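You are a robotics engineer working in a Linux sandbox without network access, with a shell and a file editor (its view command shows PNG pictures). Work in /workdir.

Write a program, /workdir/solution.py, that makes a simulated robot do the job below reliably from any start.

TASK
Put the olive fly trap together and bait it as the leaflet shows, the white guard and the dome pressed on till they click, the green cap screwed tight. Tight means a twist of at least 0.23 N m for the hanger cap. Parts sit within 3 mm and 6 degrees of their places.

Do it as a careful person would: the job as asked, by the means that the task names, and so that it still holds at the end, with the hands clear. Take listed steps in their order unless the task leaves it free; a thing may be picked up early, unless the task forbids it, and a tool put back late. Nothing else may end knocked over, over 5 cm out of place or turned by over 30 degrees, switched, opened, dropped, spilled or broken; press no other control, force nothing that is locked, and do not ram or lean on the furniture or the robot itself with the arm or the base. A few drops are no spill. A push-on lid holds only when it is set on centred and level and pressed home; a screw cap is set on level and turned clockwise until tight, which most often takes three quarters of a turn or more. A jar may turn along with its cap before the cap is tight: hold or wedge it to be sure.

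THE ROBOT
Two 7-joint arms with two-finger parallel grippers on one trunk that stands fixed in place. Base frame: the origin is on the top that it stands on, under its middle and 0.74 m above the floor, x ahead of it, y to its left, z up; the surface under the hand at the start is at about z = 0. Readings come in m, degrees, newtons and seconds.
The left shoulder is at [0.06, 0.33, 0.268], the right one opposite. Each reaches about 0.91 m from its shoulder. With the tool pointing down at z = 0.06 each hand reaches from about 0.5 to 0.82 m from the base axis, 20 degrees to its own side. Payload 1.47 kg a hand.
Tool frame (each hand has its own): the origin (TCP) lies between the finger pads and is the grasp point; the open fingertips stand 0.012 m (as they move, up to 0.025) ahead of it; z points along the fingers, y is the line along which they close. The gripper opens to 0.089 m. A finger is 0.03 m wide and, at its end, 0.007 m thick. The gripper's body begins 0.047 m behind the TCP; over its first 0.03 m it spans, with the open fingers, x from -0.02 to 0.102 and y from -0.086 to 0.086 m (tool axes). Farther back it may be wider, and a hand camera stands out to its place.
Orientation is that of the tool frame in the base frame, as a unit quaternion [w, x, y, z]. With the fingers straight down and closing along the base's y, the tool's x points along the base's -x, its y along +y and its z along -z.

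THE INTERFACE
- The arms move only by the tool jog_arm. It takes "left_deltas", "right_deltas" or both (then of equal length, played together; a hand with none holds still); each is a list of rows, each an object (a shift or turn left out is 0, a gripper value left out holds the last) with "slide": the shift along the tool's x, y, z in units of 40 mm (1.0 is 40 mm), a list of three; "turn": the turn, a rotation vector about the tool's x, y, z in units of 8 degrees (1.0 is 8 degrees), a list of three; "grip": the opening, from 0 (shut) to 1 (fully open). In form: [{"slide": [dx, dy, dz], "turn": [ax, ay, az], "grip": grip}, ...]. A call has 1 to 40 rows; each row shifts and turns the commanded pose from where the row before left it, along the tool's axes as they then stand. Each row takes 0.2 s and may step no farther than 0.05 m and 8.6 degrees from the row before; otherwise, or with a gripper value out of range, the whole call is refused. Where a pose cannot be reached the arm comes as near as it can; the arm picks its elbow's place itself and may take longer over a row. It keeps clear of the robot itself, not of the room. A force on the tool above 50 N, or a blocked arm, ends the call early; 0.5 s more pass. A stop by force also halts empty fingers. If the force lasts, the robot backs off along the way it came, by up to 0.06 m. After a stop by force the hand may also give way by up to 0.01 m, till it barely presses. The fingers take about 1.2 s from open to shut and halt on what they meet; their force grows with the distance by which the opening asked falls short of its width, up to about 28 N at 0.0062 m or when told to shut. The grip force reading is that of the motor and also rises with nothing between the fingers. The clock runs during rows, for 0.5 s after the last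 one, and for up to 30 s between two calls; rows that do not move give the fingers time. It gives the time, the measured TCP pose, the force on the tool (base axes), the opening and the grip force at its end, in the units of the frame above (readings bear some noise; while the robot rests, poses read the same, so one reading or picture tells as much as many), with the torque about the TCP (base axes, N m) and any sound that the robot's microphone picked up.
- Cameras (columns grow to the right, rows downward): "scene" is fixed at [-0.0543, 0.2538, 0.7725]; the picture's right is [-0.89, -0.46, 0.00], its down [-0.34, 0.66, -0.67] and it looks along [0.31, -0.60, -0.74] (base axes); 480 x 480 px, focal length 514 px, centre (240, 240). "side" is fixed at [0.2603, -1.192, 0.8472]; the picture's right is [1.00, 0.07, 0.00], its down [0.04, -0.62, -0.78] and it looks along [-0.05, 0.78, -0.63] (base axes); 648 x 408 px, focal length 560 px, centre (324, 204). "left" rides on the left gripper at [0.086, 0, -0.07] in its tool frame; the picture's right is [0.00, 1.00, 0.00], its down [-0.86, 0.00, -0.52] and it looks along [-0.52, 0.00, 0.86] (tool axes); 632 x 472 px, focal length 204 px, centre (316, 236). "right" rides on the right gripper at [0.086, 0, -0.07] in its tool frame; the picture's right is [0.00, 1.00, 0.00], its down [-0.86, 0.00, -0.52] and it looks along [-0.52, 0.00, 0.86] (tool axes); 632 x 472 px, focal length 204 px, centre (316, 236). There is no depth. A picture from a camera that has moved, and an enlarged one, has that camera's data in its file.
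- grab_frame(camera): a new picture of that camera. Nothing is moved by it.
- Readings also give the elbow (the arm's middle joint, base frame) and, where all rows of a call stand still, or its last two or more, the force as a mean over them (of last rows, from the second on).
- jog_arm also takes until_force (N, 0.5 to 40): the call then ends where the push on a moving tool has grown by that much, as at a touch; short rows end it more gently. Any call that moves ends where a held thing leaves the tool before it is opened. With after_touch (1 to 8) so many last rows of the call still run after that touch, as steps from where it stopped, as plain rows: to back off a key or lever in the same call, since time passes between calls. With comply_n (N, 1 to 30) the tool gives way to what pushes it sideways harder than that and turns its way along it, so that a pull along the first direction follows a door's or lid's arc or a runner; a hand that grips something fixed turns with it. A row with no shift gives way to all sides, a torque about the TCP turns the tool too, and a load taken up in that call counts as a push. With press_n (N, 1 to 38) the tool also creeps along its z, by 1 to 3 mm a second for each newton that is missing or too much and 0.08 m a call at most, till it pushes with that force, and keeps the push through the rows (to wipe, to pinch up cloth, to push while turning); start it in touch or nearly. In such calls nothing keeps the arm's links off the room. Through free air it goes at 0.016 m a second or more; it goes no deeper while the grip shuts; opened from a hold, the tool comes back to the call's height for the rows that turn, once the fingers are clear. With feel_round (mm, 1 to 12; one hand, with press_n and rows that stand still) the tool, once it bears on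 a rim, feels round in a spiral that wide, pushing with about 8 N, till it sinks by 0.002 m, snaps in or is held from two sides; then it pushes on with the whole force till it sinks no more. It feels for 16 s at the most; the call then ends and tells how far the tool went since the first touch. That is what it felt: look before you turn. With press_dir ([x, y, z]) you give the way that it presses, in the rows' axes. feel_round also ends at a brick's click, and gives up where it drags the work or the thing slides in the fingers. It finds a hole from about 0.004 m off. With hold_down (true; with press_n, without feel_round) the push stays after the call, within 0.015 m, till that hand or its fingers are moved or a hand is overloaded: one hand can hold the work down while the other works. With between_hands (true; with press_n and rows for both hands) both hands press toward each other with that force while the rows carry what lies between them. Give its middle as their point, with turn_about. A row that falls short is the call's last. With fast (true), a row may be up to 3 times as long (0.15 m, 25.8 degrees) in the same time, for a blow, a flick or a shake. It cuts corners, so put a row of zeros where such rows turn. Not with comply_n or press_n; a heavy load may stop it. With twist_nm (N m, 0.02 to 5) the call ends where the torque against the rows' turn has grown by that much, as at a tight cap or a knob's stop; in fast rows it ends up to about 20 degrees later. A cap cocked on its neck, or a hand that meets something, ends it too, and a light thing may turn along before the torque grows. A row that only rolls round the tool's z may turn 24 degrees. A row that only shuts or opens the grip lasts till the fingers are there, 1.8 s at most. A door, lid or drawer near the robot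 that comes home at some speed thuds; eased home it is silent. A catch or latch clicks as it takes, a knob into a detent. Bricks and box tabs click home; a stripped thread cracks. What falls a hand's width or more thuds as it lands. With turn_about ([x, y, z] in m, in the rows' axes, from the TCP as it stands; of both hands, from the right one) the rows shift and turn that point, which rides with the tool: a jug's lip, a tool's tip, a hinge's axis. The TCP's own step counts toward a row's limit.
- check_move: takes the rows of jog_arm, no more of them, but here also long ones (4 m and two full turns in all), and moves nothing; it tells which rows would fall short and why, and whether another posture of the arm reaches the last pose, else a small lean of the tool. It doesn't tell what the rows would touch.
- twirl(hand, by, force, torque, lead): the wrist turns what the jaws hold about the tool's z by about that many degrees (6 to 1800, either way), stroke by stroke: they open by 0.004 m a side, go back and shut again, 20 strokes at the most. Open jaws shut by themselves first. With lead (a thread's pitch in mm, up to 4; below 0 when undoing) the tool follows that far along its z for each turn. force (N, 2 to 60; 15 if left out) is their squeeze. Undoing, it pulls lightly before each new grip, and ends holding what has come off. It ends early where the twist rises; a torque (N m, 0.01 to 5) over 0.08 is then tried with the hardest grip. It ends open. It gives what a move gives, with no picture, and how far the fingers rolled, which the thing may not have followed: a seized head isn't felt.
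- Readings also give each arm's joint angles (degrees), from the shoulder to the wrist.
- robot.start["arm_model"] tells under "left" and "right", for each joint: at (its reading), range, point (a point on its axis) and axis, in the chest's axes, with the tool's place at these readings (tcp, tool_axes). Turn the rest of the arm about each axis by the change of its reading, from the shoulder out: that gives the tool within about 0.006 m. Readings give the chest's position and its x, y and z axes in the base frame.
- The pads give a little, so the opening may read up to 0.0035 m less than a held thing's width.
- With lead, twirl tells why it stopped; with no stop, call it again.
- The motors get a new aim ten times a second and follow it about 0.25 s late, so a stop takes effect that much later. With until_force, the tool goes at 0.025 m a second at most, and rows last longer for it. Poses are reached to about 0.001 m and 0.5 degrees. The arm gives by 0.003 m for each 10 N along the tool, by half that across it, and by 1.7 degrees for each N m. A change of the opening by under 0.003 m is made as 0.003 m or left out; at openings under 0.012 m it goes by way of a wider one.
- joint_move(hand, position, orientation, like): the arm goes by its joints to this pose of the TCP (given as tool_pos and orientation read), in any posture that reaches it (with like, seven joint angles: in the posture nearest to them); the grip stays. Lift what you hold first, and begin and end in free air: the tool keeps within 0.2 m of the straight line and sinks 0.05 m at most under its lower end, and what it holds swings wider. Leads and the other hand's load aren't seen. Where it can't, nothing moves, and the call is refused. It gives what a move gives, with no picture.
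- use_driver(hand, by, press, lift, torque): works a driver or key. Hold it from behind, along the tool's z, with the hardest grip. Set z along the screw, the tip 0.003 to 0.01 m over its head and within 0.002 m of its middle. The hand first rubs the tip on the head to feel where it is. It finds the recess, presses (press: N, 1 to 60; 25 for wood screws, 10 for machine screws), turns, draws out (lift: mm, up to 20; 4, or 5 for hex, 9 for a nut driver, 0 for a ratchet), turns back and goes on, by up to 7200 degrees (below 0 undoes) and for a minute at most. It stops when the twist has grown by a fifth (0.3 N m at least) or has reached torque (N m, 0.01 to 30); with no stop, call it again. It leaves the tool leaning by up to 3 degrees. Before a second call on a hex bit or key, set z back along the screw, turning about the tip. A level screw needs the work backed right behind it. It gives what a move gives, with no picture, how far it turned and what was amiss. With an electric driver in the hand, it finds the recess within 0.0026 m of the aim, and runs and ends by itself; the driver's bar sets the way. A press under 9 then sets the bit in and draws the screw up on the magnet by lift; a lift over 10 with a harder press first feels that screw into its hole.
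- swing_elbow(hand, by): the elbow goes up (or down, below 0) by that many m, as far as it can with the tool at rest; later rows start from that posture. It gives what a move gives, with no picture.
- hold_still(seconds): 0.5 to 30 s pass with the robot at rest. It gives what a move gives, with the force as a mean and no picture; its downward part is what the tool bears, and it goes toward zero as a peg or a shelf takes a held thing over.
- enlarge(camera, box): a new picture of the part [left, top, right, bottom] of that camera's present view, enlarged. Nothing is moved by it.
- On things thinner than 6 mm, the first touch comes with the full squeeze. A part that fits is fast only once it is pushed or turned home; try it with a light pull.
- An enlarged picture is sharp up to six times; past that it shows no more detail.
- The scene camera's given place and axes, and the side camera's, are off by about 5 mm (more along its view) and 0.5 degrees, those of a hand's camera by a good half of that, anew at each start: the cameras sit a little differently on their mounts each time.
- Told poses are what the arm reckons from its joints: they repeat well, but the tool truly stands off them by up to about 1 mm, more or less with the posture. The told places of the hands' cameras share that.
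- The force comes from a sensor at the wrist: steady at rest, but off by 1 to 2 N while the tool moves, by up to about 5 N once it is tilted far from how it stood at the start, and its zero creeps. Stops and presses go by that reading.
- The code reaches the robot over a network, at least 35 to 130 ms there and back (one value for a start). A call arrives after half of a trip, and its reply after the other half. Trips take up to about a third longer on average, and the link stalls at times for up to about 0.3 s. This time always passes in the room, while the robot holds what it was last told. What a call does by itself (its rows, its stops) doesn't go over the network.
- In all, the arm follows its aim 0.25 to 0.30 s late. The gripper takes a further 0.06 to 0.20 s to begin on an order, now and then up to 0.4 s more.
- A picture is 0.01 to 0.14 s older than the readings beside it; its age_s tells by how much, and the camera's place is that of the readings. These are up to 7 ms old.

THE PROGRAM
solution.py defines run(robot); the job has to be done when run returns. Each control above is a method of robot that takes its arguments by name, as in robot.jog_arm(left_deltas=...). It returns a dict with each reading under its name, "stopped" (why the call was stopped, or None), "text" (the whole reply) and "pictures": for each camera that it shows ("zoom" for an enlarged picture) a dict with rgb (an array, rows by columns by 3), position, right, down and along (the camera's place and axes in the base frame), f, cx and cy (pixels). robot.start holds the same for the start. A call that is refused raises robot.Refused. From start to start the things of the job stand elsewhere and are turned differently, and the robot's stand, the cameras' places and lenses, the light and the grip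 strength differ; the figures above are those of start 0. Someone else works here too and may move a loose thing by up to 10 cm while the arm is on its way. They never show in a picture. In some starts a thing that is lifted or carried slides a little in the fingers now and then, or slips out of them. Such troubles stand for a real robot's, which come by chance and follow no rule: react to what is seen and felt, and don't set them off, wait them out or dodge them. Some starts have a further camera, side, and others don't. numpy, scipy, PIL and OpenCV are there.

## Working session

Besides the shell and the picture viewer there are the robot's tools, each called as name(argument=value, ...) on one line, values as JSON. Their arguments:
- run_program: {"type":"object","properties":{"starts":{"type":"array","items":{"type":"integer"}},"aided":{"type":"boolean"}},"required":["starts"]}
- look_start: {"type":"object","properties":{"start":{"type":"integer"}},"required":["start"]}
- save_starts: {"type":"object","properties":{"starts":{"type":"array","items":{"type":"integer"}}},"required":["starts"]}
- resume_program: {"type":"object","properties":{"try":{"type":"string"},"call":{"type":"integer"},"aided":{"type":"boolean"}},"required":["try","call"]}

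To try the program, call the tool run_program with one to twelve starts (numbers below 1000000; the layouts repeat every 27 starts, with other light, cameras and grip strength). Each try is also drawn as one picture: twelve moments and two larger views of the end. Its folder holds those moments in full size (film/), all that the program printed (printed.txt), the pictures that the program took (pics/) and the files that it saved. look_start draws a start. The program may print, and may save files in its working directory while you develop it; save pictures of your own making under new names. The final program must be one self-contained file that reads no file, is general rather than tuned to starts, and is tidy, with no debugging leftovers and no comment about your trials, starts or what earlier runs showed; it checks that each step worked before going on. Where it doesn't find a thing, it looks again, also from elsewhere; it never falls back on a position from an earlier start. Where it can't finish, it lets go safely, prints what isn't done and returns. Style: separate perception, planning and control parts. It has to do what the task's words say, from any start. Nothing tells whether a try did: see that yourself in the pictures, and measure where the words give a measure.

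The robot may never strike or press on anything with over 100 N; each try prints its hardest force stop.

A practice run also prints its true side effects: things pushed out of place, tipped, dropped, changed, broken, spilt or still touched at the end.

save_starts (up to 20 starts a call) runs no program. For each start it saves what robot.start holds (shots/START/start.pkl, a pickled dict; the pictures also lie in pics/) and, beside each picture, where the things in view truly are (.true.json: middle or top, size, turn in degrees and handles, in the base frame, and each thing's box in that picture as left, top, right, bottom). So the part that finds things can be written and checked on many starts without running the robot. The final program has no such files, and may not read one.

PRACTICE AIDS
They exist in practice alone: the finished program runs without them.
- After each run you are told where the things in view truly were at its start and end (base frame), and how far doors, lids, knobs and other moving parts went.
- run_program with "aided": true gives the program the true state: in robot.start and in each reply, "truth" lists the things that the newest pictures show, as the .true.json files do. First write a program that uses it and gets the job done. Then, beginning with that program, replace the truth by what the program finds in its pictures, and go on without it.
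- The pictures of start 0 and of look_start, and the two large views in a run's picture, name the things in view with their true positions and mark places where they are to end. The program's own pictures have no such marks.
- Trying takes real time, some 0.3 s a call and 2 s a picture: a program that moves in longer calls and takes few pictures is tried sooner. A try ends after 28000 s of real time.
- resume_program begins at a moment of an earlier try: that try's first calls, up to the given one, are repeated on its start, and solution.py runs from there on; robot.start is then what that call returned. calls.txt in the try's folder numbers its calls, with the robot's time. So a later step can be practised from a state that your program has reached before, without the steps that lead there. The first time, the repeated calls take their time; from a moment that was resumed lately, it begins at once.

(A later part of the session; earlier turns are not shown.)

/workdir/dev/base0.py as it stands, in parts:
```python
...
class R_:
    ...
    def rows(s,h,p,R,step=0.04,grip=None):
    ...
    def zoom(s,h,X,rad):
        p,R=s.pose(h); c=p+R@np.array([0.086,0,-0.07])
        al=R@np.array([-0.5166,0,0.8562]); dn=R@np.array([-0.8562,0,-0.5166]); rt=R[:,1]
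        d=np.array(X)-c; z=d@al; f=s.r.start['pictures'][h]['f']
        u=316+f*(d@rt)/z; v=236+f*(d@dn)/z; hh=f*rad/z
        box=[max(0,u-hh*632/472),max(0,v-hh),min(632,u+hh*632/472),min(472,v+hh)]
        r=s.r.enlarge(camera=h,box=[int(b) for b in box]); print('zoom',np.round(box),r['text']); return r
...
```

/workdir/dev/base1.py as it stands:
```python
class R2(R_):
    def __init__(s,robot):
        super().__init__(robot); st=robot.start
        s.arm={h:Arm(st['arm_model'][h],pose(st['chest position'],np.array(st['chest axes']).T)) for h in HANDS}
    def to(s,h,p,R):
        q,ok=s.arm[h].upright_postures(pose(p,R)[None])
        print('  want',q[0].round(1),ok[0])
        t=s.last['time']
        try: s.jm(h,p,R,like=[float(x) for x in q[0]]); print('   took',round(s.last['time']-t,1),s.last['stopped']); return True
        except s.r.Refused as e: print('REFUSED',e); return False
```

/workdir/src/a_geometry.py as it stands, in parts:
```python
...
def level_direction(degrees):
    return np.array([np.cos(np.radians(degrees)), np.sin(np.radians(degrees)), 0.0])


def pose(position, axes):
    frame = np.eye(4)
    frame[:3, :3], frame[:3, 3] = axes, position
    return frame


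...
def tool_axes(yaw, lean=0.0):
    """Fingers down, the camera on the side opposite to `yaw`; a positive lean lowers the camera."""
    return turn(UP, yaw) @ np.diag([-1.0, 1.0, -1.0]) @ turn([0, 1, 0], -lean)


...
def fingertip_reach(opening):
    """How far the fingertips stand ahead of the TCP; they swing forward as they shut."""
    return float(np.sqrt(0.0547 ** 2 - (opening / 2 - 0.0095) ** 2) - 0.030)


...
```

```bash
cd /workdir; cut -c1-170 runs/008_start0/printed.txt | grep -v '^chest' | head -52
```

```text
  want [-35.3 -36.7   0.  137.4   0.   79.3 -35.3] True
jm right [ 0.3 -0.5  0.3] [0.3002, -0.5001, 0.2997] [-33.2, -36.6, -1.6, 137.4, -1.0, 79.3, -34.3]
   took 4.3 None
  want [ 36.8 -32.6  -0.  151.3  -0.   61.4 -53.1] True
jm left [0.3  0.15 0.2 ] [0.3, 0.1504, 0.2] [36.5, -32.6, 0.2, 151.3, 0.3, 61.4, -53.6]
   took 2.5 None
[0, 0, 0] 1 {} moved [ 0.2 -0.2  0.1] at [300.2 150.2 200.1] [-0.08  0.24 -0.16] [0.1, -0.1, -0.1] None
[0, 0, 0] 1 {} moved [0.  0.  0.1] at [300.2 150.2 200.2] [-0.08  0.24 -0.16] [0.0, 0.0, 0.1] None
[0.5, 0, 0] 1 {} moved [0. 0. 0.] at [300.2 150.2 200.2] [-0.08  0.24 -0.16] [0.0, 0.0, 0.1] None
[0.5, 0, 0] 1 {} moved [ 0.9  0.3 -0.1] at [301.1 150.5 200.1] [-0.08  0.24 -0.16] [0.1, 0.1, 0.1] None
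[0.5, 0, 0] 1 {} moved [ 0.4 -1.1 -0.4] at [301.5 149.4 199.7] [-0.08  0.24 -0.16] [0.1, 0.3, 0.4] None
[0.5, 0, 0] 1 {} moved [0.9 0.9 0.3] at [302.4 150.3 200. ] [-0.08  0.24 -0.16] [-0.1, 0.2, 0.4] None
[-0.5, 0, 0] 1 {} moved [-0.9 -0.6 -0.1] at [301.5 149.7 199.9] [-0.08  0.24 -0.16] [0.1, 0.2, 0.3] None
[-0.5, 0, 0] 1 {} moved [0.1 0.1 0. ] at [301.6 149.8 199.9] [-0.08  0.24 -0.16] [0.1, 0.2, 0.3] None
[-0.5, 0, 0] 1 {} moved [-1.2  0.1  0. ] at [300.4 149.9 199.9] [-0.08  0.24 -0.16] [0.1, 0.1, 0.2] None
[-0.5, 0, 0] 1 {} moved [ 0.   0.1 -0.1] at [300.4 150.  199.8] [-0.08  0.24 -0.16] [0.2, 0.1, 0.3] None
[0, 0, 0] 1 {} moved [0.  0.  0.1] at [300.4 150.  199.9] [-0.08  0.24 -0.16] [0.1, 0.2, 0.3] None
[0, 1, 0] 1 {} moved [-0.7  1.1  0.1] at [299.7 151.1 200. ] [-0.08  0.24 -0.16] [-0.1, 0.1, 0.1] None
[0, 1, 0] 1 {} moved [ 0.4  1.4 -0.4] at [300.1 152.5 199.6] [-0.08  0.24 -0.16] [0.0, 0.1, 0.0] None
[0, -1, 0] 1 {} moved [-0.3 -1.5  0.3] at [299.8 151.  199.9] [-0.08  0.24 -0.16] [0.0, 0.2, 0.0] None
[0, -1, 0] 1 {} moved [ 0.5 -0.8 -0.1] at [300.3 150.2 199.8] [-0.08  0.24 -0.16] [0.0, 0.1, -0.1] None
[0, 0.3, 0] 1 {} moved [0.  0.  0.1] at [300.3 150.2 199.9] [-0.08  0.24 -0.16] [0.0, 0.1, 0.1] None
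[0, 0.3, 0] 1 {} moved [ 0.   0.  -0.1] at [300.3 150.2 199.8] [-0.08  0.24 -0.16] [0.0, 0.1, 0.1] None
[0, 0.3, 0] 1 {} moved [-0.5  0.8  0. ] at [299.8 151.  199.8] [-0.08  0.24 -0.16] [-0.1, 0.1, 0.2] None
[0, 0, -30] 3 {} moved [  0.5  -0.3 -90.2] at [300.3 150.7 109.6] [ 0.    0.32 -0.08] [0.2, 0.2, 0.3] None
[0, 0, 0] 1 {} moved [-0.1 -0.1  0.3] at [300.2 150.6 109.9] [-0.08  0.24 -0.16] [0.0, 0.2, 0.4] None
[0, 0, -5] 4 {} moved [ -0.2   0.6 -20.3] at [300.  151.2  89.6] [-0.08  0.24 -0.16] [0.1, 0.2, 0.2] None
[0, 0, 0] 3 {} moved [ 0.2 -0.1  0.2] at [300.2 151.1  89.8] [-0.08  0.24 -0.16] [0.1, 0.1, 0.3] None
[30, 0, 0] 2 {} moved [60.4  0.5 -0.4] at [360.6 151.6  89.4] [0.24 0.08 0.  ] [0.0, -0.2, 0.1] None
[0, 0, 0] 1 {} moved [-0.4 -0.2  0.3] at [360.2 151.4  89.7] [ 0.16 -0.   -0.08] [0.0, 0.0, 0.2] None
[-30, 0, 0] 2 {} moved [-60.2  -0.3   0.3] at [300.  151.1  90. ] [ 0.08 -0.24 -0.08] [0.0, 0.1, 0.1] None
[0, 0, 0] 1 {} moved [0.3 0.  0.3] at [300.3 151.1  90.3] [ 0.16 -0.   -0.16] [0.1, 0.0, 0.0] None
grip left 1 0.0887 0.1 [0.0, 0.1, 0.1]
go left [0.3   0.15  0.035] -> [0.2996, 0.1505, 0.0349] None [-0.2, 0.2, 0.1] 0.0887 [] 0.9
[0, 0, -2] 16 {'until_force': 4} moved [  0.5  -0.9 -22.7] at [300.1 149.6  12.2] [-0.16  0.   -0.16] [0.3, 0.2, 0.9] stopped in row 13 (left hand): the force on the tool
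: [-0.0519, -0.259, 0.5341]
left joints allow a turn about the tool's z of: [120.0, -230.0]
stopped in row 13 (left hand): the force on the tool changed by as much as was asked; the commanded pose now lies on the row's line, as far along as the tool got
[0, 0, 0] 2 {} moved [0.  0.  0.1] at [300.1 149.6  12.3] [-0.16  0.   -0.16] [0.4, 0.2, 0.8] None
[0, 0, -1] 1 {} moved [ 0.   0.  -0.1] at [300.1 149.6  12.2] [-0.16  0.   -0.16] [-0.5, 0.7, 3.3] None
[0, 0, 0] 2 {} moved [0. 0. 0.] at [300.1 149.6  12.2] [-0.16  0.   -0.16] [-0.3, 0.6, 3.2] None
[0, 0, 5] 3 {} moved [-0.4  0.2 13.7] at [299.7 149.8  25.9] [-0.24 -0.08 -0.16] [0.0, -0.1, 0.1] None
grip left 0.6 0.0527 0.0 [-0.1, -0.2, 0.0]
go left [0.3   0.15  0.035] -> [0.2997, 0.1499, 0.0348] None [0.2, -0.3, 0.0] 0.0527 [] 0.88
[0, 0, -2] 16 {'until_force': 4} moved [  0.1   0.4 -12.3] at [299.8 150.3  22.5] [0.32 0.16 0.4 ] [0.2, -0.2, 0.4] stopped in row 8 (left hand): the force on the tool ch
: [-0.0522, -0.2589, 0.5341]
left joints allow a turn about the tool's z of: [120.0, -230.0]
stopped in row 8 (left hand): the force on the tool changed by as much as was asked; the commanded pose now lies on the row's line, as far along as the tool got
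[0, 0, 0] 2 {} moved [0.1 0.  0. ] at [299.9 150.3  22.5] [0.32 0.16 0.4 ] [0.1, -0.1, 0.7] None
[0, 0, -1] 1 {} moved [ 0.2 -0.1 -0.1] at [300.1 150.2  22.4] [0.24 0.08 0.49] [-0.5, 0.5, 2.8] None
[0, 0, 0] 2 {} moved [0. 0. 0.] at [300.1 150.2  22.4] [0.24 0.08 0.49] [-0.5, 0.4, 2.8] None
[0, 0, 5] 3 {} moved [ 0.  -0.5 14. ] at [300.1 149.7  36.4] [0.32 0.16 0.4 ] [0.2, 0.0, 0.0] None
```

```bash
cd /workdir; sed -i 's/\*\* 2) - 0.030)/** 2) - 0.0297)/' src/a_geometry.py; cat >> dev/base1.py <<'EOF'
    def say(s,tag,h):
        L=s.last; extra={k:v for k,v in L.items() if not k.startswith(('left_','right_','chest','left joints','right joints')) and k not in('text','time','truth','pictures','stopped')}
        print(tag,L[h+'_tool_pos'],'F',L[h+'_force'],'T',L[h+'_ft_torque'],'w',L[h+'_width'],L[h+'_grasp_force'],'q7',L[h+'_joint angles'][6],str(L['stopped'])[:70],extra)
    def jog(s,h,rows,tag='',**kw):
        s.last=s.r.jog_arm(**{h+'_deltas':rows},**kw); s.say(tag,h); return s.last
    def mv(s,h,p,R,step=0.04,**kw):
        return s.jog(h,s.rows(h,p,R,step),'mv',**kw)
    def fine(s,h,p,R):
        s.mv(h,p,R)
        for i in range(2):
            if np.linalg.norm(s.pose(h)[0]-p)>0.0005: s.mv(h,p,R)
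    def truth(s,cam='scene'):
        o=s.r.grab_frame(camera=cam)
        for t in o['truth']:
            if 'box' not in t['name'] and 'leaf' not in t['name']: print('    ',t['name'],t['centre'],t['yaw'],t['tilt'],t['foot_top_z'])
        return o['truth']
EOF
cat > dev/e6.py <<'EOF'
def run(robot):
    r=R2(robot)
    B=np.array([0.275,-0.156,0]); 
    def pick(h,c,yaw,w,tipz,off=0,hz=0.2):
        R=tool_axes(yaw); p=np.array([c[0],c[1],tipz+fingertip_reach(w)])+R[:,0]*off
        r.to(h,[p[0],p[1],hz],R); r.jog(h,[{'grip':min(1,(w+0.02)/0.089)}]); r.mv(h,p+[0,0,0.03],R); r.fine(h,p,R); r.jog(h,[{'grip':0}],'shut'); r.mv(h,[p[0],p[1],hz],R); return p[2]
    def place(h,c,yaw,z,off=0,hz=0.2,over=0.015,f=4):
        R=tool_axes(yaw); p=np.array([c[0],c[1],z])+R[:,0]*off
        r.to(h,[p[0],p[1],hz],R); r.fine(h,p+[0,0,over],R); r.zoom(h,p+[0,0,-0.03],0.06); r.mv(h,p-[0,0,0.012],R,step=0.002,until_force=f); return p,R
    def rel(h,w,hz=0.2):
        r.jog(h,[{'grip':(w)/0.089}],'open'); p,R=r.pose(h); r.mv(h,[p[0],p[1],hz],R)
    r.to('right',[0.3,-0.6,0.3],tool_axes(150))
    h='left'
    r.to(h,[0.3,0.0,0.3],tool_axes(90))
    z=pick(h,[0.157,-0.182],90,0.021,0.013,0.0045); place(h,B+0.041*level_direction(190),190,z+0.003,0.0045); rel(h,0.025)
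    r.truth()
    z=pick(h,[0.2,-0.392],90,0.021,0.013,-0.0045); place(h,B+0.041*level_direction(10),190,z+0.003,-0.0045); rel(h,0.025)
    r.truth()
    z=pick(h,[0.274,-0.001],90,0.042,0.003); p,R=place(h,B,90,z+0.033)
    r.truth()
    for i in range(8): r.jog(h,[{'slide':[0,0,1.5/40]}],'push')
    rel(h,0.055); r.truth()
    r.to(h,[0.3,0.3,0.3],tool_axes(135))
    h='right'
    z=pick(h,[0.332,-0.349],200,0.0386,0.092,hz=0.22); p,R=place(h,B,200,z+0.035,hz=0.22)
    r.truth()
    for i in range(10): r.jog(h,[{'slide':[0,0,1.5/40]}],'push')
    rel(h,0.055,0.25); r.truth()
    r.to('right',[0.3,-0.6,0.3],tool_axes(150))
    h='left'
    z=pick(h,[0.411,-0.123],45,0.026,0.038,hz=0.26); place(h,B,90,z+0.142-0.0335,hz=0.26,over=0.04); rel(h,0.035,0.26); r.truth()
    z=pick(h,[0.354,-0.051],45,0.016,0.043,hz=0.28); place(h,B,90,z+0.142-0.0335+0.003,hz=0.28,over=0.05); rel(h,0.025,0.28); r.truth()
    r.to(h,[0.3,0.3,0.3],tool_axes(135))
    h='right'
    a=level_direction(7); C=np.array([0.251,-0.485,0.025])-a*0.011
    R=tool_axes(7,-45); p=C-R[:,2]*0.010+[0,0,0.002]
    R=tool_axes(187,45); print(R)
    p=C-R[:,2]*0.010+[0,0,0.002]
    r.to(h,p+[0,0,0.15],R); r.jog(h,[{'grip':0.8}]); r.mv(h,p+[0,0,0.04],R); r.mv(h,p,R,step=0.005,until_force=4); r.zoom(h,C,0.05); r.jog(h,[{'grip':0}],'shut'); r.mv(h,p+[0,0,0.1],R)
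    R=tool_axes(187,-45); r.mv(h,[0.42,-0.4,0.13],R); r.mv(h,[0.42,-0.4,0.05],R); r.mv(h,[0.42,-0.4,0.01],R,step=0.002,until_force=4);r.zoom(h,r.pose(h)[0],0.05); rel(h,0.07); r.truth(); r.truth('side')
EOF
cat src/a_geometry.py dev/base0.py dev/base1.py dev/e6.py > solution.py
```

```text
(no output)
```

run_program(starts=[0], aided=true)

```text
start 0: the program ran to its end; ended at 166 s after 137 calls; force stops 0; side effects: none; picture: runs/009_start0/film.png
truly, at the start (base frame, m): fly trap base middle [0.275, -0.156, 0.021], turned -170.0 degrees; bait tablet middle [0.2, -0.392, 0.01], turned 172.0 degrees; bait tablet middle [0.157, -0.182, 0.01], turned -30.0 degrees; lure cage middle [0.411, -0.123, 0.024], turned -59.0 degrees; scent lure middle [0.354, -0.051, 0.026], turned 86.0 degrees; bee guard middle [0.274, -0.001, 0.007], turned -111.0 degrees; trap dome middle [0.332, -0.349, 0.054], turned 179.0 degrees; hanger cap middle [0.251, -0.485, 0.025], turned 7.0 degrees; fly trap leaflet middle [0.577, -0.208, 0.133], turned -88.0 degrees; right harvest box middle [0.59, -0.64, 0.038], turned -88.0 degrees
truly, at the end (base frame, m): fly trap base middle [0.281, -0.166, 0.021], turned -171.0 degrees; bait tablet middle [0.2, -0.392, 0.01], turned 172.0 degrees; bait tablet middle [0.157, -0.182, 0.01], turned -30.0 degrees; lure cage middle [0.266, 0.064, 0.016], turned 148.0 degrees; scent lure middle [0.191, 0.066, 0.008], turned 3.0 degrees; bee guard middle [0.274, -0.123, 0.026], turned 121.0 degrees; trap dome middle [0.268, -0.125, 0.078], turned 180.0 degrees; hanger cap middle [0.431, -0.398, 0.033], turned -172.0 degrees; fly trap leaflet middle [0.577, -0.208, 0.133], turned -88.0 degrees; right harvest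 box middle [0.59, -0.64, 0.038], turned -88.0 degrees; left harvest box middle [0.59, 0.24, 0.038], turned -92.0 degrees
 -18.9  92.3 -20.8] True
jm right [ 0.2471 -0.4855  0.1841] [0.2466, -0.4855, 0.1838] [-21.0, -7.7, 0.7, 136.9, -18.9, 92.2, -21.0]
   took 1.4 None
 [0.2469, -0.4857, 0.1838] F [0.6, 0.1, 0.3] T [0.0, 0.03, 0.0] w 0.0713 0.1 q7 -20.9 None {}
mv [0.2471, -0.4848, 0.074] F [0.2, 0.5, 0.2] T [-0.04, 0.0, 0.05] w 0.0713 0.1 q7 -15.0 None {}
mv [0.2473, -0.4866, 0.0351] F [0.1, 0.0, 0.3] T [0.01, -0.02, 0.0] w 0.0713 0.0 q7 -12.9 None {}
zoom [194. 199. 434. 378.] 2.62 times; it has an f, cx and cy of its own
shut [0.2473, -0.4864, 0.0352] F [0.5, 0.3, 0.6] T [-0.01, 0.04, 0.03] w 0.0504 27.1 q7 -12.7 None {}
mv [0.2462, -0.4848, 0.1334] F [0.7, 0.1, -0.1] T [-0.01, 0.08, 0.02] w 0.0504 28.1 q7 -18.5 None {}
mv [0.4199, -0.4002, 0.1303] F [1.0, 0.3, -0.1] T [-0.03, 0.11, -0.02] w 0.0504 27.4 q7 -50.4 None {}
mv [0.4207, -0.3994, 0.0498] F [0.9, 0.2, -0.4] T [-0.03, 0.09, -0.02] w 0.0504 27.4 q7 -58.2 None {}
mv [0.4209, -0.3991, 0.0296] F [0.7, 0.1, 0.5] T [0.07, 0.05, 0.04] w 0.0504 26.8 q7 -61.7 stopped in row 13 (right hand): the force on the tool changed by as mu {'stopped in row 13 (right hand)': "the force on the tool changed by as much as was asked; the commanded pose now lies on the row's line, as far along as the tool got"}
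zoom [185. 212. 447. 407.] 2.42 times; it has an f, cx and cy of its own
open [0.4209, -0.3992, 0.0296] F [0.7, 0.0, -0.3] T [0.02, 0.04, 0.01] w 0.0697 0.2 q7 -61.7 None {}
mv [0.4202, -0.3994, 0.1995] F [1.0, 0.4, -0.5] T [-0.03, 0.04, -0.04] w 0.0697 0.1 q7 -38.7 None {}
     fly trap base [0.281, -0.166, 0.021] -171.0 0 [0.0, 0.042]
     bait tablet [0.2, -0.392, 0.01] 172.0 0 [0.0, 0.02]
     bait tablet [0.157, -0.182, 0.01] -30.0 0 [0.0, 0.02]
     lure cage [0.266, 0.064, 0.016] 148.0 81 [-0.009, 0.042]
     scent lure [0.191, 0.066, 0.008] 3.0 90 [-0.002, 0.019]
     bee guard [0.274, -0.123, 0.026] 121.0 118 [0.0, 0.051]
     trap dome [0.268, -0.125, 0.078] 180.0 26 [-0.008, 0.164]
     hanger cap [0.431, -0.398, 0.033] -172.0 0 [0.0, 0.065]
     fly trap base [0.281, -0.166, 0.021] -171.0 0 [0.0, 0.042]
     bait tablet [0.2, -0.392, 0.01] 172.0 0 [0.0, 0.02]
     bait tablet [0.157, -0.182, 0.01] -30.0 0 [0.0, 0.02]
     lure cage [0.266, 0.064, 0.016] 148.0 81 [-0.009, 0.042]
     scent lure [0.191, 0.066, 0.008] 3.0 90 [-0.002, 0.019]
     bee guard [0.274, -0.123, 0.026] 121.0 118 [0.0, 0.051]
     trap dome [0.268, -0.125, 0.078] 180.0 26 [-0.008, 0.164]
     hanger cap [0.431, -0.398, 0.033] -172.0 0 [0.0, 0.065]
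```

```bash
cd /workdir; cut -c1-210 runs/009_start0/printed.txt | grep -v -e '^chest' -e '^zoom' -e want -e took -e '^jm' -e '^mv.*None' -e '^ \[' | awk '!/^     / || !seen[$0]++'
```

```text
REFUSED it found no way there; nothing moved
shut [0.1612, -0.1809, 0.0723] F [-0.1, -0.1, 0.2] T [0.01, -0.02, -0.01] w 0.0 17.8 q7 -6.3 None {}
mv [0.2385, -0.1625, 0.0352] F [0.3, 0.1, 0.6] T [-0.01, 0.01, -0.01] w 0.0 21.9 q7 80.3 stopped in row 13 (left hand): the force on the tool changed by as muc {'stopped in row 13 (left hand)': "the force on th
open [0.2386, -0.1627, 0.036] F [0.2, -0.2, 2.0] T [-0.06, -0.02, -0.01] w 0.0248 0.1 q7 80.3 None {}
     fly trap base [0.274, -0.161, 0.021] -171.0 0 [0.0, 0.042]
     bait tablet [0.2, -0.392, 0.01] 172.0 0 [0.0, 0.02]
     bait tablet [0.157, -0.182, 0.01] -30.0 0 [0.0, 0.02]
     lure cage [0.411, -0.123, 0.024] -59.0 0 [0.0, 0.047]
     scent lure [0.354, -0.051, 0.026] 86.0 0 [0.0, 0.052]
     bee guard [0.274, -0.001, 0.007] -111.0 0 [0.0, 0.014]
     trap dome [0.332, -0.349, 0.054] 179.0 0 [0.0, 0.108]
     hanger cap [0.251, -0.485, 0.025] 7.0 90 [0.0, 0.05]
REFUSED it found no way there; nothing moved
shut [0.222, -0.2585, 0.1431] F [0.2, 0.0, 0.3] T [0.0, 0.02, -0.01] w 0.0 17.2 q7 44.8 None {}
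mv [0.3112, -0.1498, 0.035] F [0.2, -0.2, 0.4] T [0.01, 0.02, 0.0] w 0.0 17.2 q7 72.9 stopped in row 14 (left hand): the force on the tool changed by as muc {'stopped in row 14 (left hand)': "the force on the t
open [0.3113, -0.1501, 0.0357] F [0.0, -0.1, 1.8] T [-0.02, 0.03, -0.01] w 0.0245 0.0 q7 72.9 None {}
     fly trap base [0.276, -0.162, 0.021] -170.0 0 [0.0, 0.042]
shut [0.2748, -0.0006, 0.0268] F [0.2, 0.0, 0.5] T [0.01, 0.0, 0.0] w 0.0425 27.2 q7 -31.9 None {}
mv [0.2748, -0.1558, 0.0686] F [0.1, 0.3, 0.7] T [-0.02, 0.02, -0.01] w 0.0416 26.3 q7 -23.0 stopped in row 6 (left hand): the force on the tool changed by as much {'stopped in row 6 (left hand)': "the force on
     fly trap base [0.277, -0.162, 0.021] -170.0 0 [0.0, 0.042]
     bee guard [0.275, -0.156, 0.049] -101.0 0 [0.042, 0.056]
push [0.2749, -0.1562, 0.0686] F [0.1, 0.3, 2.2] T [-0.05, 0.0, 0.0] w 0.0416 26.4 q7 -23.0 None {}
push [0.2749, -0.1562, 0.0685] F [0.0, 0.4, 5.3] T [-0.06, -0.04, 0.0] w 0.0416 25.9 q7 -23.0 None {}
push [0.2749, -0.1562, 0.0685] F [-0.4, 2.1, 7.9] T [-0.07, 0.03, -0.02] w 0.0416 26.4 q7 -23.0 None {}
push [0.2752, -0.1566, 0.0682] F [-0.9, 3.0, 10.8] T [-0.07, 0.0, 0.01] w 0.0416 26.3 q7 -22.8 None {}
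push [0.2756, -0.1571, 0.0679] F [-0.5, 2.3, 11.4] T [-0.06, -0.13, 0.03] w 0.0416 26.6 q7 -23.2 None {}
push [0.2757, -0.1573, 0.0676] F [-1.6, 3.6, 13.6] T [-0.03, -0.16, 0.04] w 0.0416 26.3 q7 -23.0 None {}
push [0.2763, -0.1582, 0.0664] F [-1.2, 3.0, 13.3] T [-0.06, -0.2, 0.03] w 0.0416 26.7 q7 -23.0 None {}
push [0.2773, -0.1579, 0.0633] F [1.1, 0.9, 10.3] T [-0.1, -0.17, 0.02] w 0.0416 27.1 q7 -23.1 None {}
open [0.2773, -0.1576, 0.0631] F [0.0, -0.1, 0.1] T [0.01, -0.01, 0.0] w 0.0547 0.0 q7 -23.1 None {}
     fly trap base [0.278, -0.164, 0.021] -170.0 0 [0.0, 0.042]
     bee guard [0.277, -0.157, 0.042] -102.0 30 [0.022, 0.062]
shut [0.3321, -0.3486, 0.1163] F [0.2, -0.1, 0.1] T [0.04, 0.04, 0.0] w 0.04 26.7 q7 -23.3 None {}
mv [0.2754, -0.1559, 0.1542] F [-0.1, -0.2, 0.5] T [-0.02, 0.0, -0.01] w 0.04 27.3 q7 18.4 stopped in row 9 (right hand): the force on the tool changed by as muc {'stopped in row 9 (right hand)': "the force on 
     bee guard [0.277, -0.156, 0.042] -102.0 30 [0.022, 0.062]
     trap dome [0.276, -0.156, 0.092] 179.0 0 [0.038, 0.146]
push [0.2749, -0.156, 0.1541] F [1.0, 0.3, 2.1] T [-0.07, -0.03, 0.03] w 0.04 27.5 q7 18.4 None {}
push [0.2753, -0.1557, 0.1541] F [-0.9, -1.1, 7.2] T [-0.24, -0.03, -0.11] w 0.04 27.1 q7 18.2 None {}
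push [0.2753, -0.1556, 0.154] F [-0.8, -0.9, 9.0] T [-0.28, -0.03, -0.1] w 0.04 27.2 q7 18.2 None {}
push [0.275, -0.1551, 0.1537] F [-3.5, -0.5, 12.6] T [-0.28, 0.01, -0.07] w 0.04 27.2 q7 18.2 None {}
push [0.2754, -0.1546, 0.1534] F [-4.3, 0.7, 14.2] T [-0.24, 0.01, -0.07] w 0.04 27.6 q7 18.0 None {}
push [0.2761, -0.1539, 0.1527] F [-4.6, 1.1, 15.9] T [-0.26, 0.05, -0.07] w 0.04 27.5 q7 18.0 None {}
push [0.2762, -0.1533, 0.1523] F [-5.0, 1.1, 17.8] T [-0.24, 0.02, -0.07] w 0.04 28.0 q7 18.2 None {}
push [0.2763, -0.1533, 0.1523] F [-4.7, 2.3, 19.6] T [-0.23, 0.07, -0.07] w 0.04 27.9 q7 18.1 None {}
push [0.2764, -0.153, 0.152] F [-6.3, 2.2, 21.9] T [-0.21, 0.03, -0.06] w 0.0403 27.8 q7 18.1 None {}
push [0.2766, -0.1521, 0.1515] F [-5.2, 3.3, 21.8] T [-0.23, 0.08, -0.05] w 0.0403 28.0 q7 18.1 None {}
open [0.2764, -0.1523, 0.1514] F [0.0, 0.0, -0.2] T [0.01, 0.0, 0.0] w 0.0553 0.1 q7 18.2 None {}
     fly trap base [0.281, -0.166, 0.021] -170.0 0 [0.0, 0.042]
     bee guard [0.273, -0.123, 0.026] 121.0 118 [0.0, 0.051]
     trap dome [0.276, -0.153, 0.087] 179.0 8 [0.022, 0.152]
shut [0.4108, -0.1232, 0.0625] F [0.3, 0.0, 0.0] T [0.0, 0.03, -0.01] w 0.0256 28.6 q7 -81.0 None {}
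mv [0.2754, -0.1565, 0.2055] F [0.5, -0.2, 0.6] T [-0.01, 0.03, -0.01] w 0.0256 28.1 q7 -23.7 stopped in row 6 (left hand): the force on the tool changed by as much {'stopped in row 6 (left hand)': "the force o
open [0.2754, -0.1565, 0.2054] F [0.4, -0.3, 0.1] T [0.04, 0.05, -0.01] w 0.0344 0.1 q7 -23.7 None {'heard': 'thud'}
     lure cage [0.234, 0.06, 0.016] 8.0 81 [-0.008, 0.04]
     trap dome [0.276, -0.153, 0.087] 179.0 7 [0.022, 0.152]
shut [0.3536, -0.0503, 0.0676] F [0.4, 0.0, 0.2] T [0.01, 0.06, -0.01] w 0.0164 27.7 q7 -82.4 None {}
mv [0.2751, -0.1562, 0.2101] F [0.0, 0.1, 0.9] T [0.03, 0.02, 0.0] w 0.0164 27.7 q7 -23.1 stopped in row 13 (left hand): the force on the tool changed by as muc {'stopped in row 13 (left hand)': "the force on t
open [0.2751, -0.1562, 0.2099] F [0.2, 0.0, 0.1] T [-0.01, 0.04, 0.0] w 0.0252 0.0 q7 -23.1 None {}
     fly trap base [0.281, -0.166, 0.021] -171.0 0 [0.0, 0.042]
     lure cage [0.264, 0.064, 0.016] 130.0 81 [-0.007, 0.04]
     scent lure [0.191, 0.066, 0.008] 3.0 90 [-0.002, 0.019]
     bee guard [0.274, -0.123, 0.026] 121.0 118 [0.0, 0.051]
     trap dome [0.268, -0.125, 0.078] 180.0 26 [-0.008, 0.164]
[[ 0.70183611  0.12186934 -0.70183611]
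shut [0.2473, -0.4864, 0.0352] F [0.5, 0.3, 0.6] T [-0.01, 0.04, 0.03] w 0.0504 27.1 q7 -12.7 None {}
mv [0.4209, -0.3991, 0.0296] F [0.7, 0.1, 0.5] T [0.07, 0.05, 0.04] w 0.0504 26.8 q7 -61.7 stopped in row 13 (right hand): the force on the tool changed by as mu {'stopped in row 13 (right hand)': "the force on
open [0.4209, -0.3992, 0.0296] F [0.7, 0.0, -0.3] T [0.02, 0.04, 0.01] w 0.0697 0.2 q7 -61.7 None {}
     lure cage [0.266, 0.064, 0.016] 148.0 81 [-0.009, 0.042]
     hanger cap [0.431, -0.398, 0.033] -172.0 0 [0.0, 0.065]
```

```bash
cd /workdir; cat > dev/e6.py <<'EOF'
def run(robot):
    r=R2(robot)
    B=np.array([0.275,-0.156,0]); 
    def tr():
        for t in r.truth()+r.truth('side'):
            if t['name']=='fly trap base': B[:2]=t['centre'][:2]
    def pick(h,c,yaw,w,tipz,off=0,hz=0.2):
        R=tool_axes(yaw); p=np.array([c[0],c[1],tipz+fingertip_reach(w)])+R[:,0]*off
        assert r.to(h,[p[0],p[1],hz],R); r.jog(h,[{'grip':min(1,(w+0.02)/0.089)}]); r.mv(h,p+[0,0,0.03],R); r.zoom(h,p-[0,0,0.02],0.06); r.fine(h,p,R); r.jog(h,[{'grip':0}],'shut'); r.zoom(h,p-[0,0,0.02],0.04); r.mv(h,[p[0],p[1],hz],R); return p[2]
    def place(h,c,yaw,z,off=0,hz=0.2,over=0.015,f=4):
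        R=tool_axes(yaw); p=np.array([c[0],c[1],z])+R[:,0]*off
        assert r.to(h,[p[0],p[1],hz],R); r.fine(h,p+[0,0,over],R); r.zoom(h,p+[0,0,-0.03],0.07); r.mv(h,p-[0,0,0.012],R,step=0.002,until_force=f); print('expected z',z); return p,R
    def rel(h,w,hz=0.2):
        r.jog(h,[{'grip':(w)/0.089}],'open'); p,R=r.pose(h); r.mv(h,[p[0],p[1],hz],R); r.zoom(h,B+[0,0,0.05],0.08)
    r.to('left',[0.3,0.2,0.3],tool_axes(135))
    h='right'
    r.to(h,[0.3,-0.3,0.3],tool_axes(180))
    z=pick(h,[0.157,-0.182],230,0.021,0.013,0.0045); place(h,B+0.041*level_direction(190),190,z+0.003,0.0045); rel(h,0.025)
    tr()
    z=pick(h,[0.2,-0.392],156,0.021,0.013,-0.0045); place(h,B+0.041*level_direction(10),190,z+0.003,-0.0045); rel(h,0.025)
    r.to('right',[0.3,-0.5,0.3],tool_axes(150))
    tr()
    h='left'
    z=pick(h,[0.274,-0.001],90,0.042,0.003); p,R=place(h,B,90,z+0.033)
    tr()
    for i in range(8): r.jog(h,[{'slide':[0,0,1.5/40]}],'push')
    rel(h,0.055); 
    r.to(h,[0.3,0.3,0.3],tool_axes(135)); tr()
    h='right'
    z=pick(h,[0.332,-0.349],200,0.0386,0.092,hz=0.22); p,R=place(h,B,200,z+0.035,hz=0.22)
    tr()
    for i in range(10): r.jog(h,[{'slide':[0,0,1.5/40]}],'push')
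    rel(h,0.055,0.25); 
    r.to('right',[0.3,-0.5,0.3],tool_axes(150)); tr()
    h='left'
    z=pick(h,[0.411,-0.123],45,0.026,0.038,hz=0.26); place(h,B,90,z+0.142-0.0335,hz=0.26,over=0.04); rel(h,0.035,0.26); tr()
    z=pick(h,[0.354,-0.051],45,0.016,0.043,hz=0.28); place(h,B,90,z+0.142-0.0335+0.003,hz=0.28,over=0.05); rel(h,0.025,0.28); 
    r.to(h,[0.3,0.3,0.3],tool_axes(135)); tr()
    h='right'
    a=level_direction(7); C=np.array([0.251,-0.485,0.025])-a*0.011
    R=tool_axes(187,45); p=C-R[:,2]*0.010+[0,0,0.002]
    r.to(h,p+[0,0,0.15],R); r.jog(h,[{'grip':0.8}]); r.mv(h,p+[0,0,0.04],R); r.mv(h,p,R,step=0.005,until_force=4); r.jog(h,[{'grip':0}],'shut'); r.mv(h,p+[0,0,0.1],R)
    R=tool_axes(187,-45); r.mv(h,[0.38,-0.4,0.13],R); r.mv(h,[0.38,-0.4,0.05],R); r.mv(h,[0.38,-0.4,0.01],R,step=0.002,until_force=4);r.zoom(h,r.pose(h)[0],0.05); rel(h,0.07)
    c=[t for t in r.truth()+r.truth('side') if t['name']=='hanger cap'][0]['centre']
    z=pick(h,c,180,0.05,0.020,hz=0.27); place(h,B,180,z+0.142-0.017,hz=0.27,over=0.045); tr()
EOF
cat src/a_geometry.py dev/base0.py dev/base1.py dev/e6.py > solution.py
cat > show.sh <<'EOF'
cut -c1-${2:-190} $1/printed.txt | grep -v -e '^chest' -e '^zoom' -e want -e took -e '^jm' -e '^mv.*None {}' -e '^ \[' | awk '!/^     / || !seen[$0]++'
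EOF
sed -i "s/if not k.startswith(('left_'/if not k.startswith(('stopped','left_'/" dev/base1.py; cat src/a_geometry.py dev/base0.py dev/base1.py dev/e6.py > solution.py
```

```text
(no output)
```

run_program(starts=[0], aided=true)

```text
start 0: the program crashed; ended at 178 s after 158 calls; force stops 1, the hardest at 70 N; side effects: trap dome is still touched; trap top is still touched; picture: runs/010_start0/film.png
truly, at the start (base frame, m): fly trap base middle [0.275, -0.156, 0.021], turned -170.0 degrees; bait tablet middle [0.2, -0.392, 0.01], turned 172.0 degrees; bait tablet middle [0.157, -0.182, 0.01], turned -30.0 degrees; lure cage middle [0.411, -0.123, 0.024], turned -59.0 degrees; scent lure middle [0.354, -0.051, 0.026], turned 86.0 degrees; bee guard middle [0.274, -0.001, 0.007], turned -111.0 degrees; trap dome middle [0.332, -0.349, 0.054], turned 179.0 degrees; hanger cap middle [0.251, -0.485, 0.025], turned 7.0 degrees; fly trap leaflet middle [0.577, -0.208, 0.133], turned -88.0 degrees; right harvest box middle [0.59, -0.64, 0.038], turned -88.0 degrees
truly, at the end (base frame, m): fly trap base middle [0.273, -0.151, 0.021], turned -170.0 degrees; bait tablet middle [0.2, -0.392, 0.01], turned 172.0 degrees; bait tablet middle [0.235, -0.157, 0.014], turned -70.0 degrees; lure cage middle [0.273, -0.152, 0.071], turned -10.0 degrees; scent lure middle [0.273, -0.153, 0.078], turned 129.0 degrees; bee guard middle [0.274, -0.151, 0.041], turned -111.0 degrees; trap dome middle [0.384, -0.329, 0.054], turned 179.0 degrees; hanger cap middle [0.389, -0.399, 0.109], turned -173.0 degrees; fly trap leaflet middle [0.577, -0.208, 0.133], turned -88.0 degrees; right harvest box middle [0.59, -0.64, 0.038], turned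 -88.0 degrees; left harvest box middle [0.59, 0.24, 0.038], turned -92.0 degrees
 0.02]
     bait tablet [0.235, -0.157, 0.014] -70.0 0 [0.004, 0.024]
     lure cage [0.273, -0.152, 0.071] -10.0 0 [0.048, 0.095]
     scent lure [0.273, -0.153, 0.078] 129.0 0 [0.052, 0.104]
     bee guard [0.274, -0.151, 0.041] -111.0 0 [0.034, 0.048]
     trap dome [0.383, -0.33, 0.054] 179.0 0 [0.0, 0.108]
     hanger cap [0.251, -0.485, 0.025] 7.0 90 [0.0, 0.05]
  want [-20.2  -7.6   0.  136.8 -18.9  92.3 -20.8] True
jm right [ 0.2471 -0.4855  0.1841] [0.247, -0.4851, 0.1839] [-20.9, -7.5, 0.6, 136.8, -18.8, 92.3, -21.1]
   took 1.6 None
 [0.2471, -0.4852, 0.1839] F [0.6, -0.1, 0.3] T [0.02, 0.03, -0.01] w 0.0713 0.0 q7 -21.1 None {}
mv [0.2478, -0.4859, 0.0737] F [0.7, 0.1, 0.3] T [-0.01, 0.03, 0.0] w 0.0713 0.1 q7 -14.7 None {}
mv [0.2459, -0.4859, 0.0343] F [0.3, 0.1, 0.3] T [0.0, 0.01, 0.0] w 0.0713 0.1 q7 -12.4 None {}
shut [0.246, -0.4859, 0.0344] F [0.5, -0.1, 0.5] T [0.0, 0.02, -0.01] w 0.0504 27.2 q7 -12.4 None {}
mv [0.2471, -0.4863, 0.1346] F [0.3, 0.0, 0.3] T [0.01, -0.02, 0.0] w 0.0504 27.3 q7 -18.6 None {}
mv [0.3794, -0.3992, 0.1296] F [0.8, 0.1, -0.6] T [0.0, 0.05, -0.01] w 0.0504 28.3 q7 -120.0 None {}
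mv [0.3804, -0.3998, 0.1043] F [0.7, 0.2, 1.4] T [-0.06, 0.15, -0.07] w 0.0504 27.0 q7 -134.7 stopped in row 2 (right hand): the force on the tool passed its limit  {'stops so far': '1, the hardest at 70 N'}
Traceback (most recent call last):
  File "solution.py", line 299, in run
    R=tool_axes(187,-45); r.mv(h,[0.38,-0.4,0.13],R); r.mv(h,[0.38,-0.4,0.05],R); r.mv(h,[0.38,-0.4,0.01],R,step=0.002,until_force=4);r.zoom(h,r.pose(h)[0],0.05); rel(h,0.07)
                                                                                  ~~~~^^^^^^^^^^^^^^^^^^^^^^^^^^^^^^^^^^^^^^^^^^^^^^^
  File "solution.py", line 247, in mv
    return s.jog(h,s.rows(h,p,R,step),'mv',**kw)
           ~~~~~^^^^^^^^^^^^^^^^^^^^^^^^^^^^^^^^
  File "solution.py", line 245, in jog
    s.last=s.r.jog_arm(**{h+'_deltas':rows},**kw); s.say(tag,h); return s.last
           ~~~~~~~~~~~^^^^^^^^^^^^^^^^^^^^^^^^^^^
Refused: the rows must be a list of 1 to 40 entries
```

```bash
cd /workdir; sh show.sh runs/010_start0; tail -3 runs/010_start0/calls.txt
```

```text
shut [0.1606, -0.1793, 0.0382] F [-0.1, -0.2, -0.1] T [0.03, -0.02, 0.0] w 0.0203 27.8 q7 52.0 None {}
mv [0.2392, -0.1624, 0.0464] F [0.2, -0.1, 0.8] T [-0.01, -0.01, 0.01] w 0.02 28.5 q7 31.4 stopped in row 8 (right hand): the force on the tool changed by as muc {}
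expected z 0.04099085846830346
open [0.2392, -0.1625, 0.0463] F [0.0, -0.1, 0.3] T [0.02, 0.0, 0.01] w 0.0248 0.1 q7 31.4 None {}
     fly trap base [0.275, -0.155, 0.021] -170.0 0 [0.0, 0.042]
     bait tablet [0.2, -0.392, 0.01] 172.0 0 [0.0, 0.02]
     bait tablet [0.235, -0.163, 0.014] -69.0 0 [0.004, 0.024]
     lure cage [0.411, -0.123, 0.024] -59.0 0 [0.0, 0.047]
     scent lure [0.354, -0.051, 0.026] 86.0 0 [0.0, 0.052]
     bee guard [0.274, -0.001, 0.007] -111.0 0 [0.0, 0.014]
     trap dome [0.332, -0.349, 0.054] 179.0 0 [0.0, 0.108]
     hanger cap [0.251, -0.485, 0.025] 7.0 90 [0.0, 0.05]
mv [0.197, -0.391, 0.0882] F [-0.3, -0.1, 0.0] T [0.02, -0.04, 0.0] w 0.0409 0.1 q7 49.3 None {'right hand out of reach, approached as far as the arm can': 'row 4 (row 4: joint 2, 4 at its e
mv [0.1982, -0.3916, 0.0844] F [0.0, 0.0, 0.0] T [0.01, -0.01, 0.0] w 0.0409 0.1 q7 49.1 None {'right hand out of reach, approached as far as the arm can': 'row 1 (row 1: joint 2, 4 at its e
mv [0.1992, -0.3915, 0.0812] F [0.4, -0.1, -0.2] T [0.02, 0.04, 0.01] w 0.0409 0.1 q7 49.1 None {'right hand out of reach, approached as far as the arm can': 'row 1 (row 1: joint 2, 4 at its
mv [0.1995, -0.3918, 0.0782] F [0.1, -0.1, 0.2] T [0.02, 0.01, 0.0] w 0.0409 0.2 q7 49.5 None {'right hand out of reach, approached as far as the arm can': 'row 1 (row 1: joint 2, 4 at its e
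shut [0.1995, -0.3918, 0.0782] F [0.0, -0.1, 0.3] T [0.02, 0.0, 0.0] w 0.0 17.9 q7 49.5 None {}
mv [0.3102, -0.1476, 0.0354] F [-0.4, -0.5, 1.4] T [0.05, 0.03, 0.01] w 0.0 18.0 q7 26.2 stopped in row 13 (right hand): the force on the tool changed by as mu {}
expected z 0.04099085846830346
open [0.3104, -0.1477, 0.0363] F [0.3, -0.3, 2.4] T [0.07, 0.01, 0.0] w 0.0248 0.0 q7 26.1 None {}
     fly trap base [0.273, -0.148, 0.021] -170.0 0 [0.0, 0.042]
     bait tablet [0.234, -0.155, 0.014] -70.0 0 [0.004, 0.024]
shut [0.2748, -0.001, 0.0269] F [0.0, 0.0, 0.6] T [-0.02, 0.0, 0.0] w 0.0425 27.2 q7 -32.0 None {}
mv [0.2725, -0.1483, 0.061] F [0.1, 0.2, 0.7] T [-0.04, 0.01, 0.0] w 0.0425 27.3 q7 -22.8 stopped in row 9 (left hand): the force on the tool changed by as much {}
expected z 0.05977747189237726
     fly trap base [0.272, -0.148, 0.021] -170.0 0 [0.0, 0.042]
     bait tablet [0.233, -0.155, 0.014] -70.0 0 [0.004, 0.024]
     bee guard [0.272, -0.148, 0.041] -111.0 0 [0.034, 0.048]
push [0.2726, -0.1485, 0.061] F [0.0, 0.5, 2.4] T [-0.02, 0.01, -0.01] w 0.0425 27.2 q7 -22.8 None {}
push [0.2726, -0.1485, 0.0609] F [0.1, 0.3, 5.6] T [0.03, 0.02, -0.01] w 0.0425 27.4 q7 -22.8 None {}
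push [0.2726, -0.1487, 0.0609] F [-0.5, 1.4, 7.4] T [0.03, 0.02, -0.01] w 0.0425 27.1 q7 -22.8 None {}
push [0.2724, -0.1489, 0.0608] F [-1.3, 3.4, 11.4] T [0.08, 0.07, -0.01] w 0.0425 27.6 q7 -22.7 None {}
push [0.2726, -0.1496, 0.061] F [-1.2, 2.9, 12.7] T [0.09, 0.04, -0.01] w 0.0425 27.1 q7 -22.7 None {}
push [0.2726, -0.1497, 0.061] F [-1.8, 4.5, 16.3] T [0.12, 0.06, -0.01] w 0.0425 27.5 q7 -22.7 None {}
push [0.2728, -0.1501, 0.0609] F [-2.0, 5.2, 18.1] T [0.12, 0.07, 0.0] w 0.0425 27.6 q7 -22.7 None {}
push [0.2737, -0.1516, 0.0607] F [-2.4, 4.4, 20.0] T [0.03, 0.09, 0.0] w 0.0425 28.0 q7 -22.9 None {}
open [0.2736, -0.1513, 0.0608] F [0.1, 0.2, 0.0] T [-0.02, 0.01, -0.01] w 0.0553 0.1 q7 -22.9 None {}
     fly trap base [0.273, -0.151, 0.021] -170.0 0 [0.0, 0.042]
     bait tablet [0.235, -0.157, 0.014] -70.0 0 [0.004, 0.024]
     bee guard [0.274, -0.151, 0.041] -111.0 0 [0.034, 0.048]
shut [0.3321, -0.3484, 0.1167] F [0.3, -0.3, -0.2] T [0.06, 0.04, 0.0] w 0.0 23.1 q7 -23.5 None {}
expected z 0.1511149607451311
     trap dome [0.383, -0.33, 0.054] 179.0 0 [0.0, 0.108]
push [0.2734, -0.1509, 0.1374] F [0.3, -0.2, -0.3] T [0.03, 0.05, 0.0] w 0.0 22.8 q7 19.2 None {}
push [0.2729, -0.151, 0.1353] F [0.2, -0.1, -0.1] T [0.03, 0.03, 0.0] w 0.0 23.3 q7 19.1 None {}
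push [0.2733, -0.1511, 0.1342] F [0.3, 0.0, 0.2] T [0.01, 0.05, 0.0] w 0.0 22.4 q7 19.1 None {}
push [0.2734, -0.151, 0.1318] F [-0.1, -0.2, -0.1] T [0.04, 0.0, 0.0] w 0.0 22.5 q7 19.1 None {}
push [0.2731, -0.1508, 0.1307] F [-0.1, -0.2, -0.2] T [0.04, -0.01, 0.0] w 0.0 22.7 q7 19.1 None {}
push [0.2733, -0.151, 0.1295] F [0.3, -0.2, 0.1] T [0.03, 0.04, 0.0] w 0.0 22.5 q7 19.1 None {}
push [0.2732, -0.1511, 0.1275] F [-0.1, 0.0, -0.6] T [0.01, -0.02, 0.0] w 0.0 23.1 q7 19.1 None {}
push [0.273, -0.1512, 0.1263] F [0.2, -0.1, 0.2] T [0.02, 0.04, 0.0] w 0.0 23.1 q7 19.1 None {}
push [0.2731, -0.151, 0.1249] F [0.2, 0.1, 0.1] T [0.0, 0.03, 0.0] w 0.0 22.6 q7 19.1 None {}
push [0.2735, -0.1505, 0.123] F [0.2, 0.3, -0.4] T [-0.04, 0.04, 0.01] w 0.0 22.3 q7 19.1 None {}
open [0.2732, -0.1507, 0.1234] F [0.3, 0.0, 0.0] T [0.01, 0.04, 0.0] w 0.0553 0.0 q7 19.1 None {}
shut [0.4102, -0.1231, 0.0633] F [0.2, -0.2, 0.1] T [0.02, 0.02, -0.01] w 0.0256 28.3 q7 -82.1 None {}
expected z 0.17138791074954232
open [0.273, -0.1514, 0.1607] F [0.3, -0.1, 0.1] T [0.02, 0.05, -0.02] w 0.0344 0.1 q7 -23.8 None {}
     lure cage [0.273, -0.152, 0.071] -10.0 0 [0.048, 0.095]
shut [0.3549, -0.0508, 0.0677] F [0.4, 0.0, 0.1] T [0.01, 0.06, -0.01] w 0.0164 27.7 q7 -82.6 None {}
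expected z 0.17947942940448444
open [0.2734, -0.1511, 0.1669] F [0.6, -0.1, 0.2] T [0.0, 0.08, -0.01] w 0.0252 0.0 q7 -23.5 None {}
     scent lure [0.273, -0.153, 0.078] 129.0 0 [0.052, 0.104]
shut [0.246, -0.4859, 0.0344] F [0.5, -0.1, 0.5] T [0.0, 0.02, -0.01] w 0.0504 27.2 q7 -12.4 None {}
mv [0.3804, -0.3998, 0.1043] F [0.7, 0.2, 1.4] T [-0.06, 0.15, -0.07] w 0.0504 27.0 q7 -134.7 stopped in row 2 (right hand): the force on the tool passed its limit  {'stops so far': '1, the 
Traceback (most recent call last):
  File "solution.py", line 299, in run
    R=tool_axes(187,-45); r.mv(h,[0.38,-0.4,0.13],R); r.mv(h,[0.38,-0.4,0.05],R); r.mv(h,[0.38,-0.4,0.01],R,step=0.002,until_force=4);r.zoom(h,r.pose(h)[0],0.05); rel(h,0.07)
                                                                                  ~~~~^^^^^^^^^^^^^^^^^^^^^^^^^^^^^^^^^^^^^^^^^^^^^^^
  File "solution.py", line 247, in mv
    return s.jog(h,s.rows(h,p,R,step),'mv',**kw)
           ~~~~~^^^^^^^^^^^^^^^^^^^^^^^^^^^^^^^^
  File "solution.py", line 245, in jog
    s.last=s.r.jog_arm(**{h+'_deltas':rows},**kw); s.say(tag,h); return s.last
           ~~~~~~~~~~~^^^^^^^^^^^^^^^^^^^^^^^^^^^
Refused: the rows must be a list of 1 to 40 entries
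155 172.8 s jog_arm
156 176.7 s jog_arm
157 177.6 s jog_arm
```

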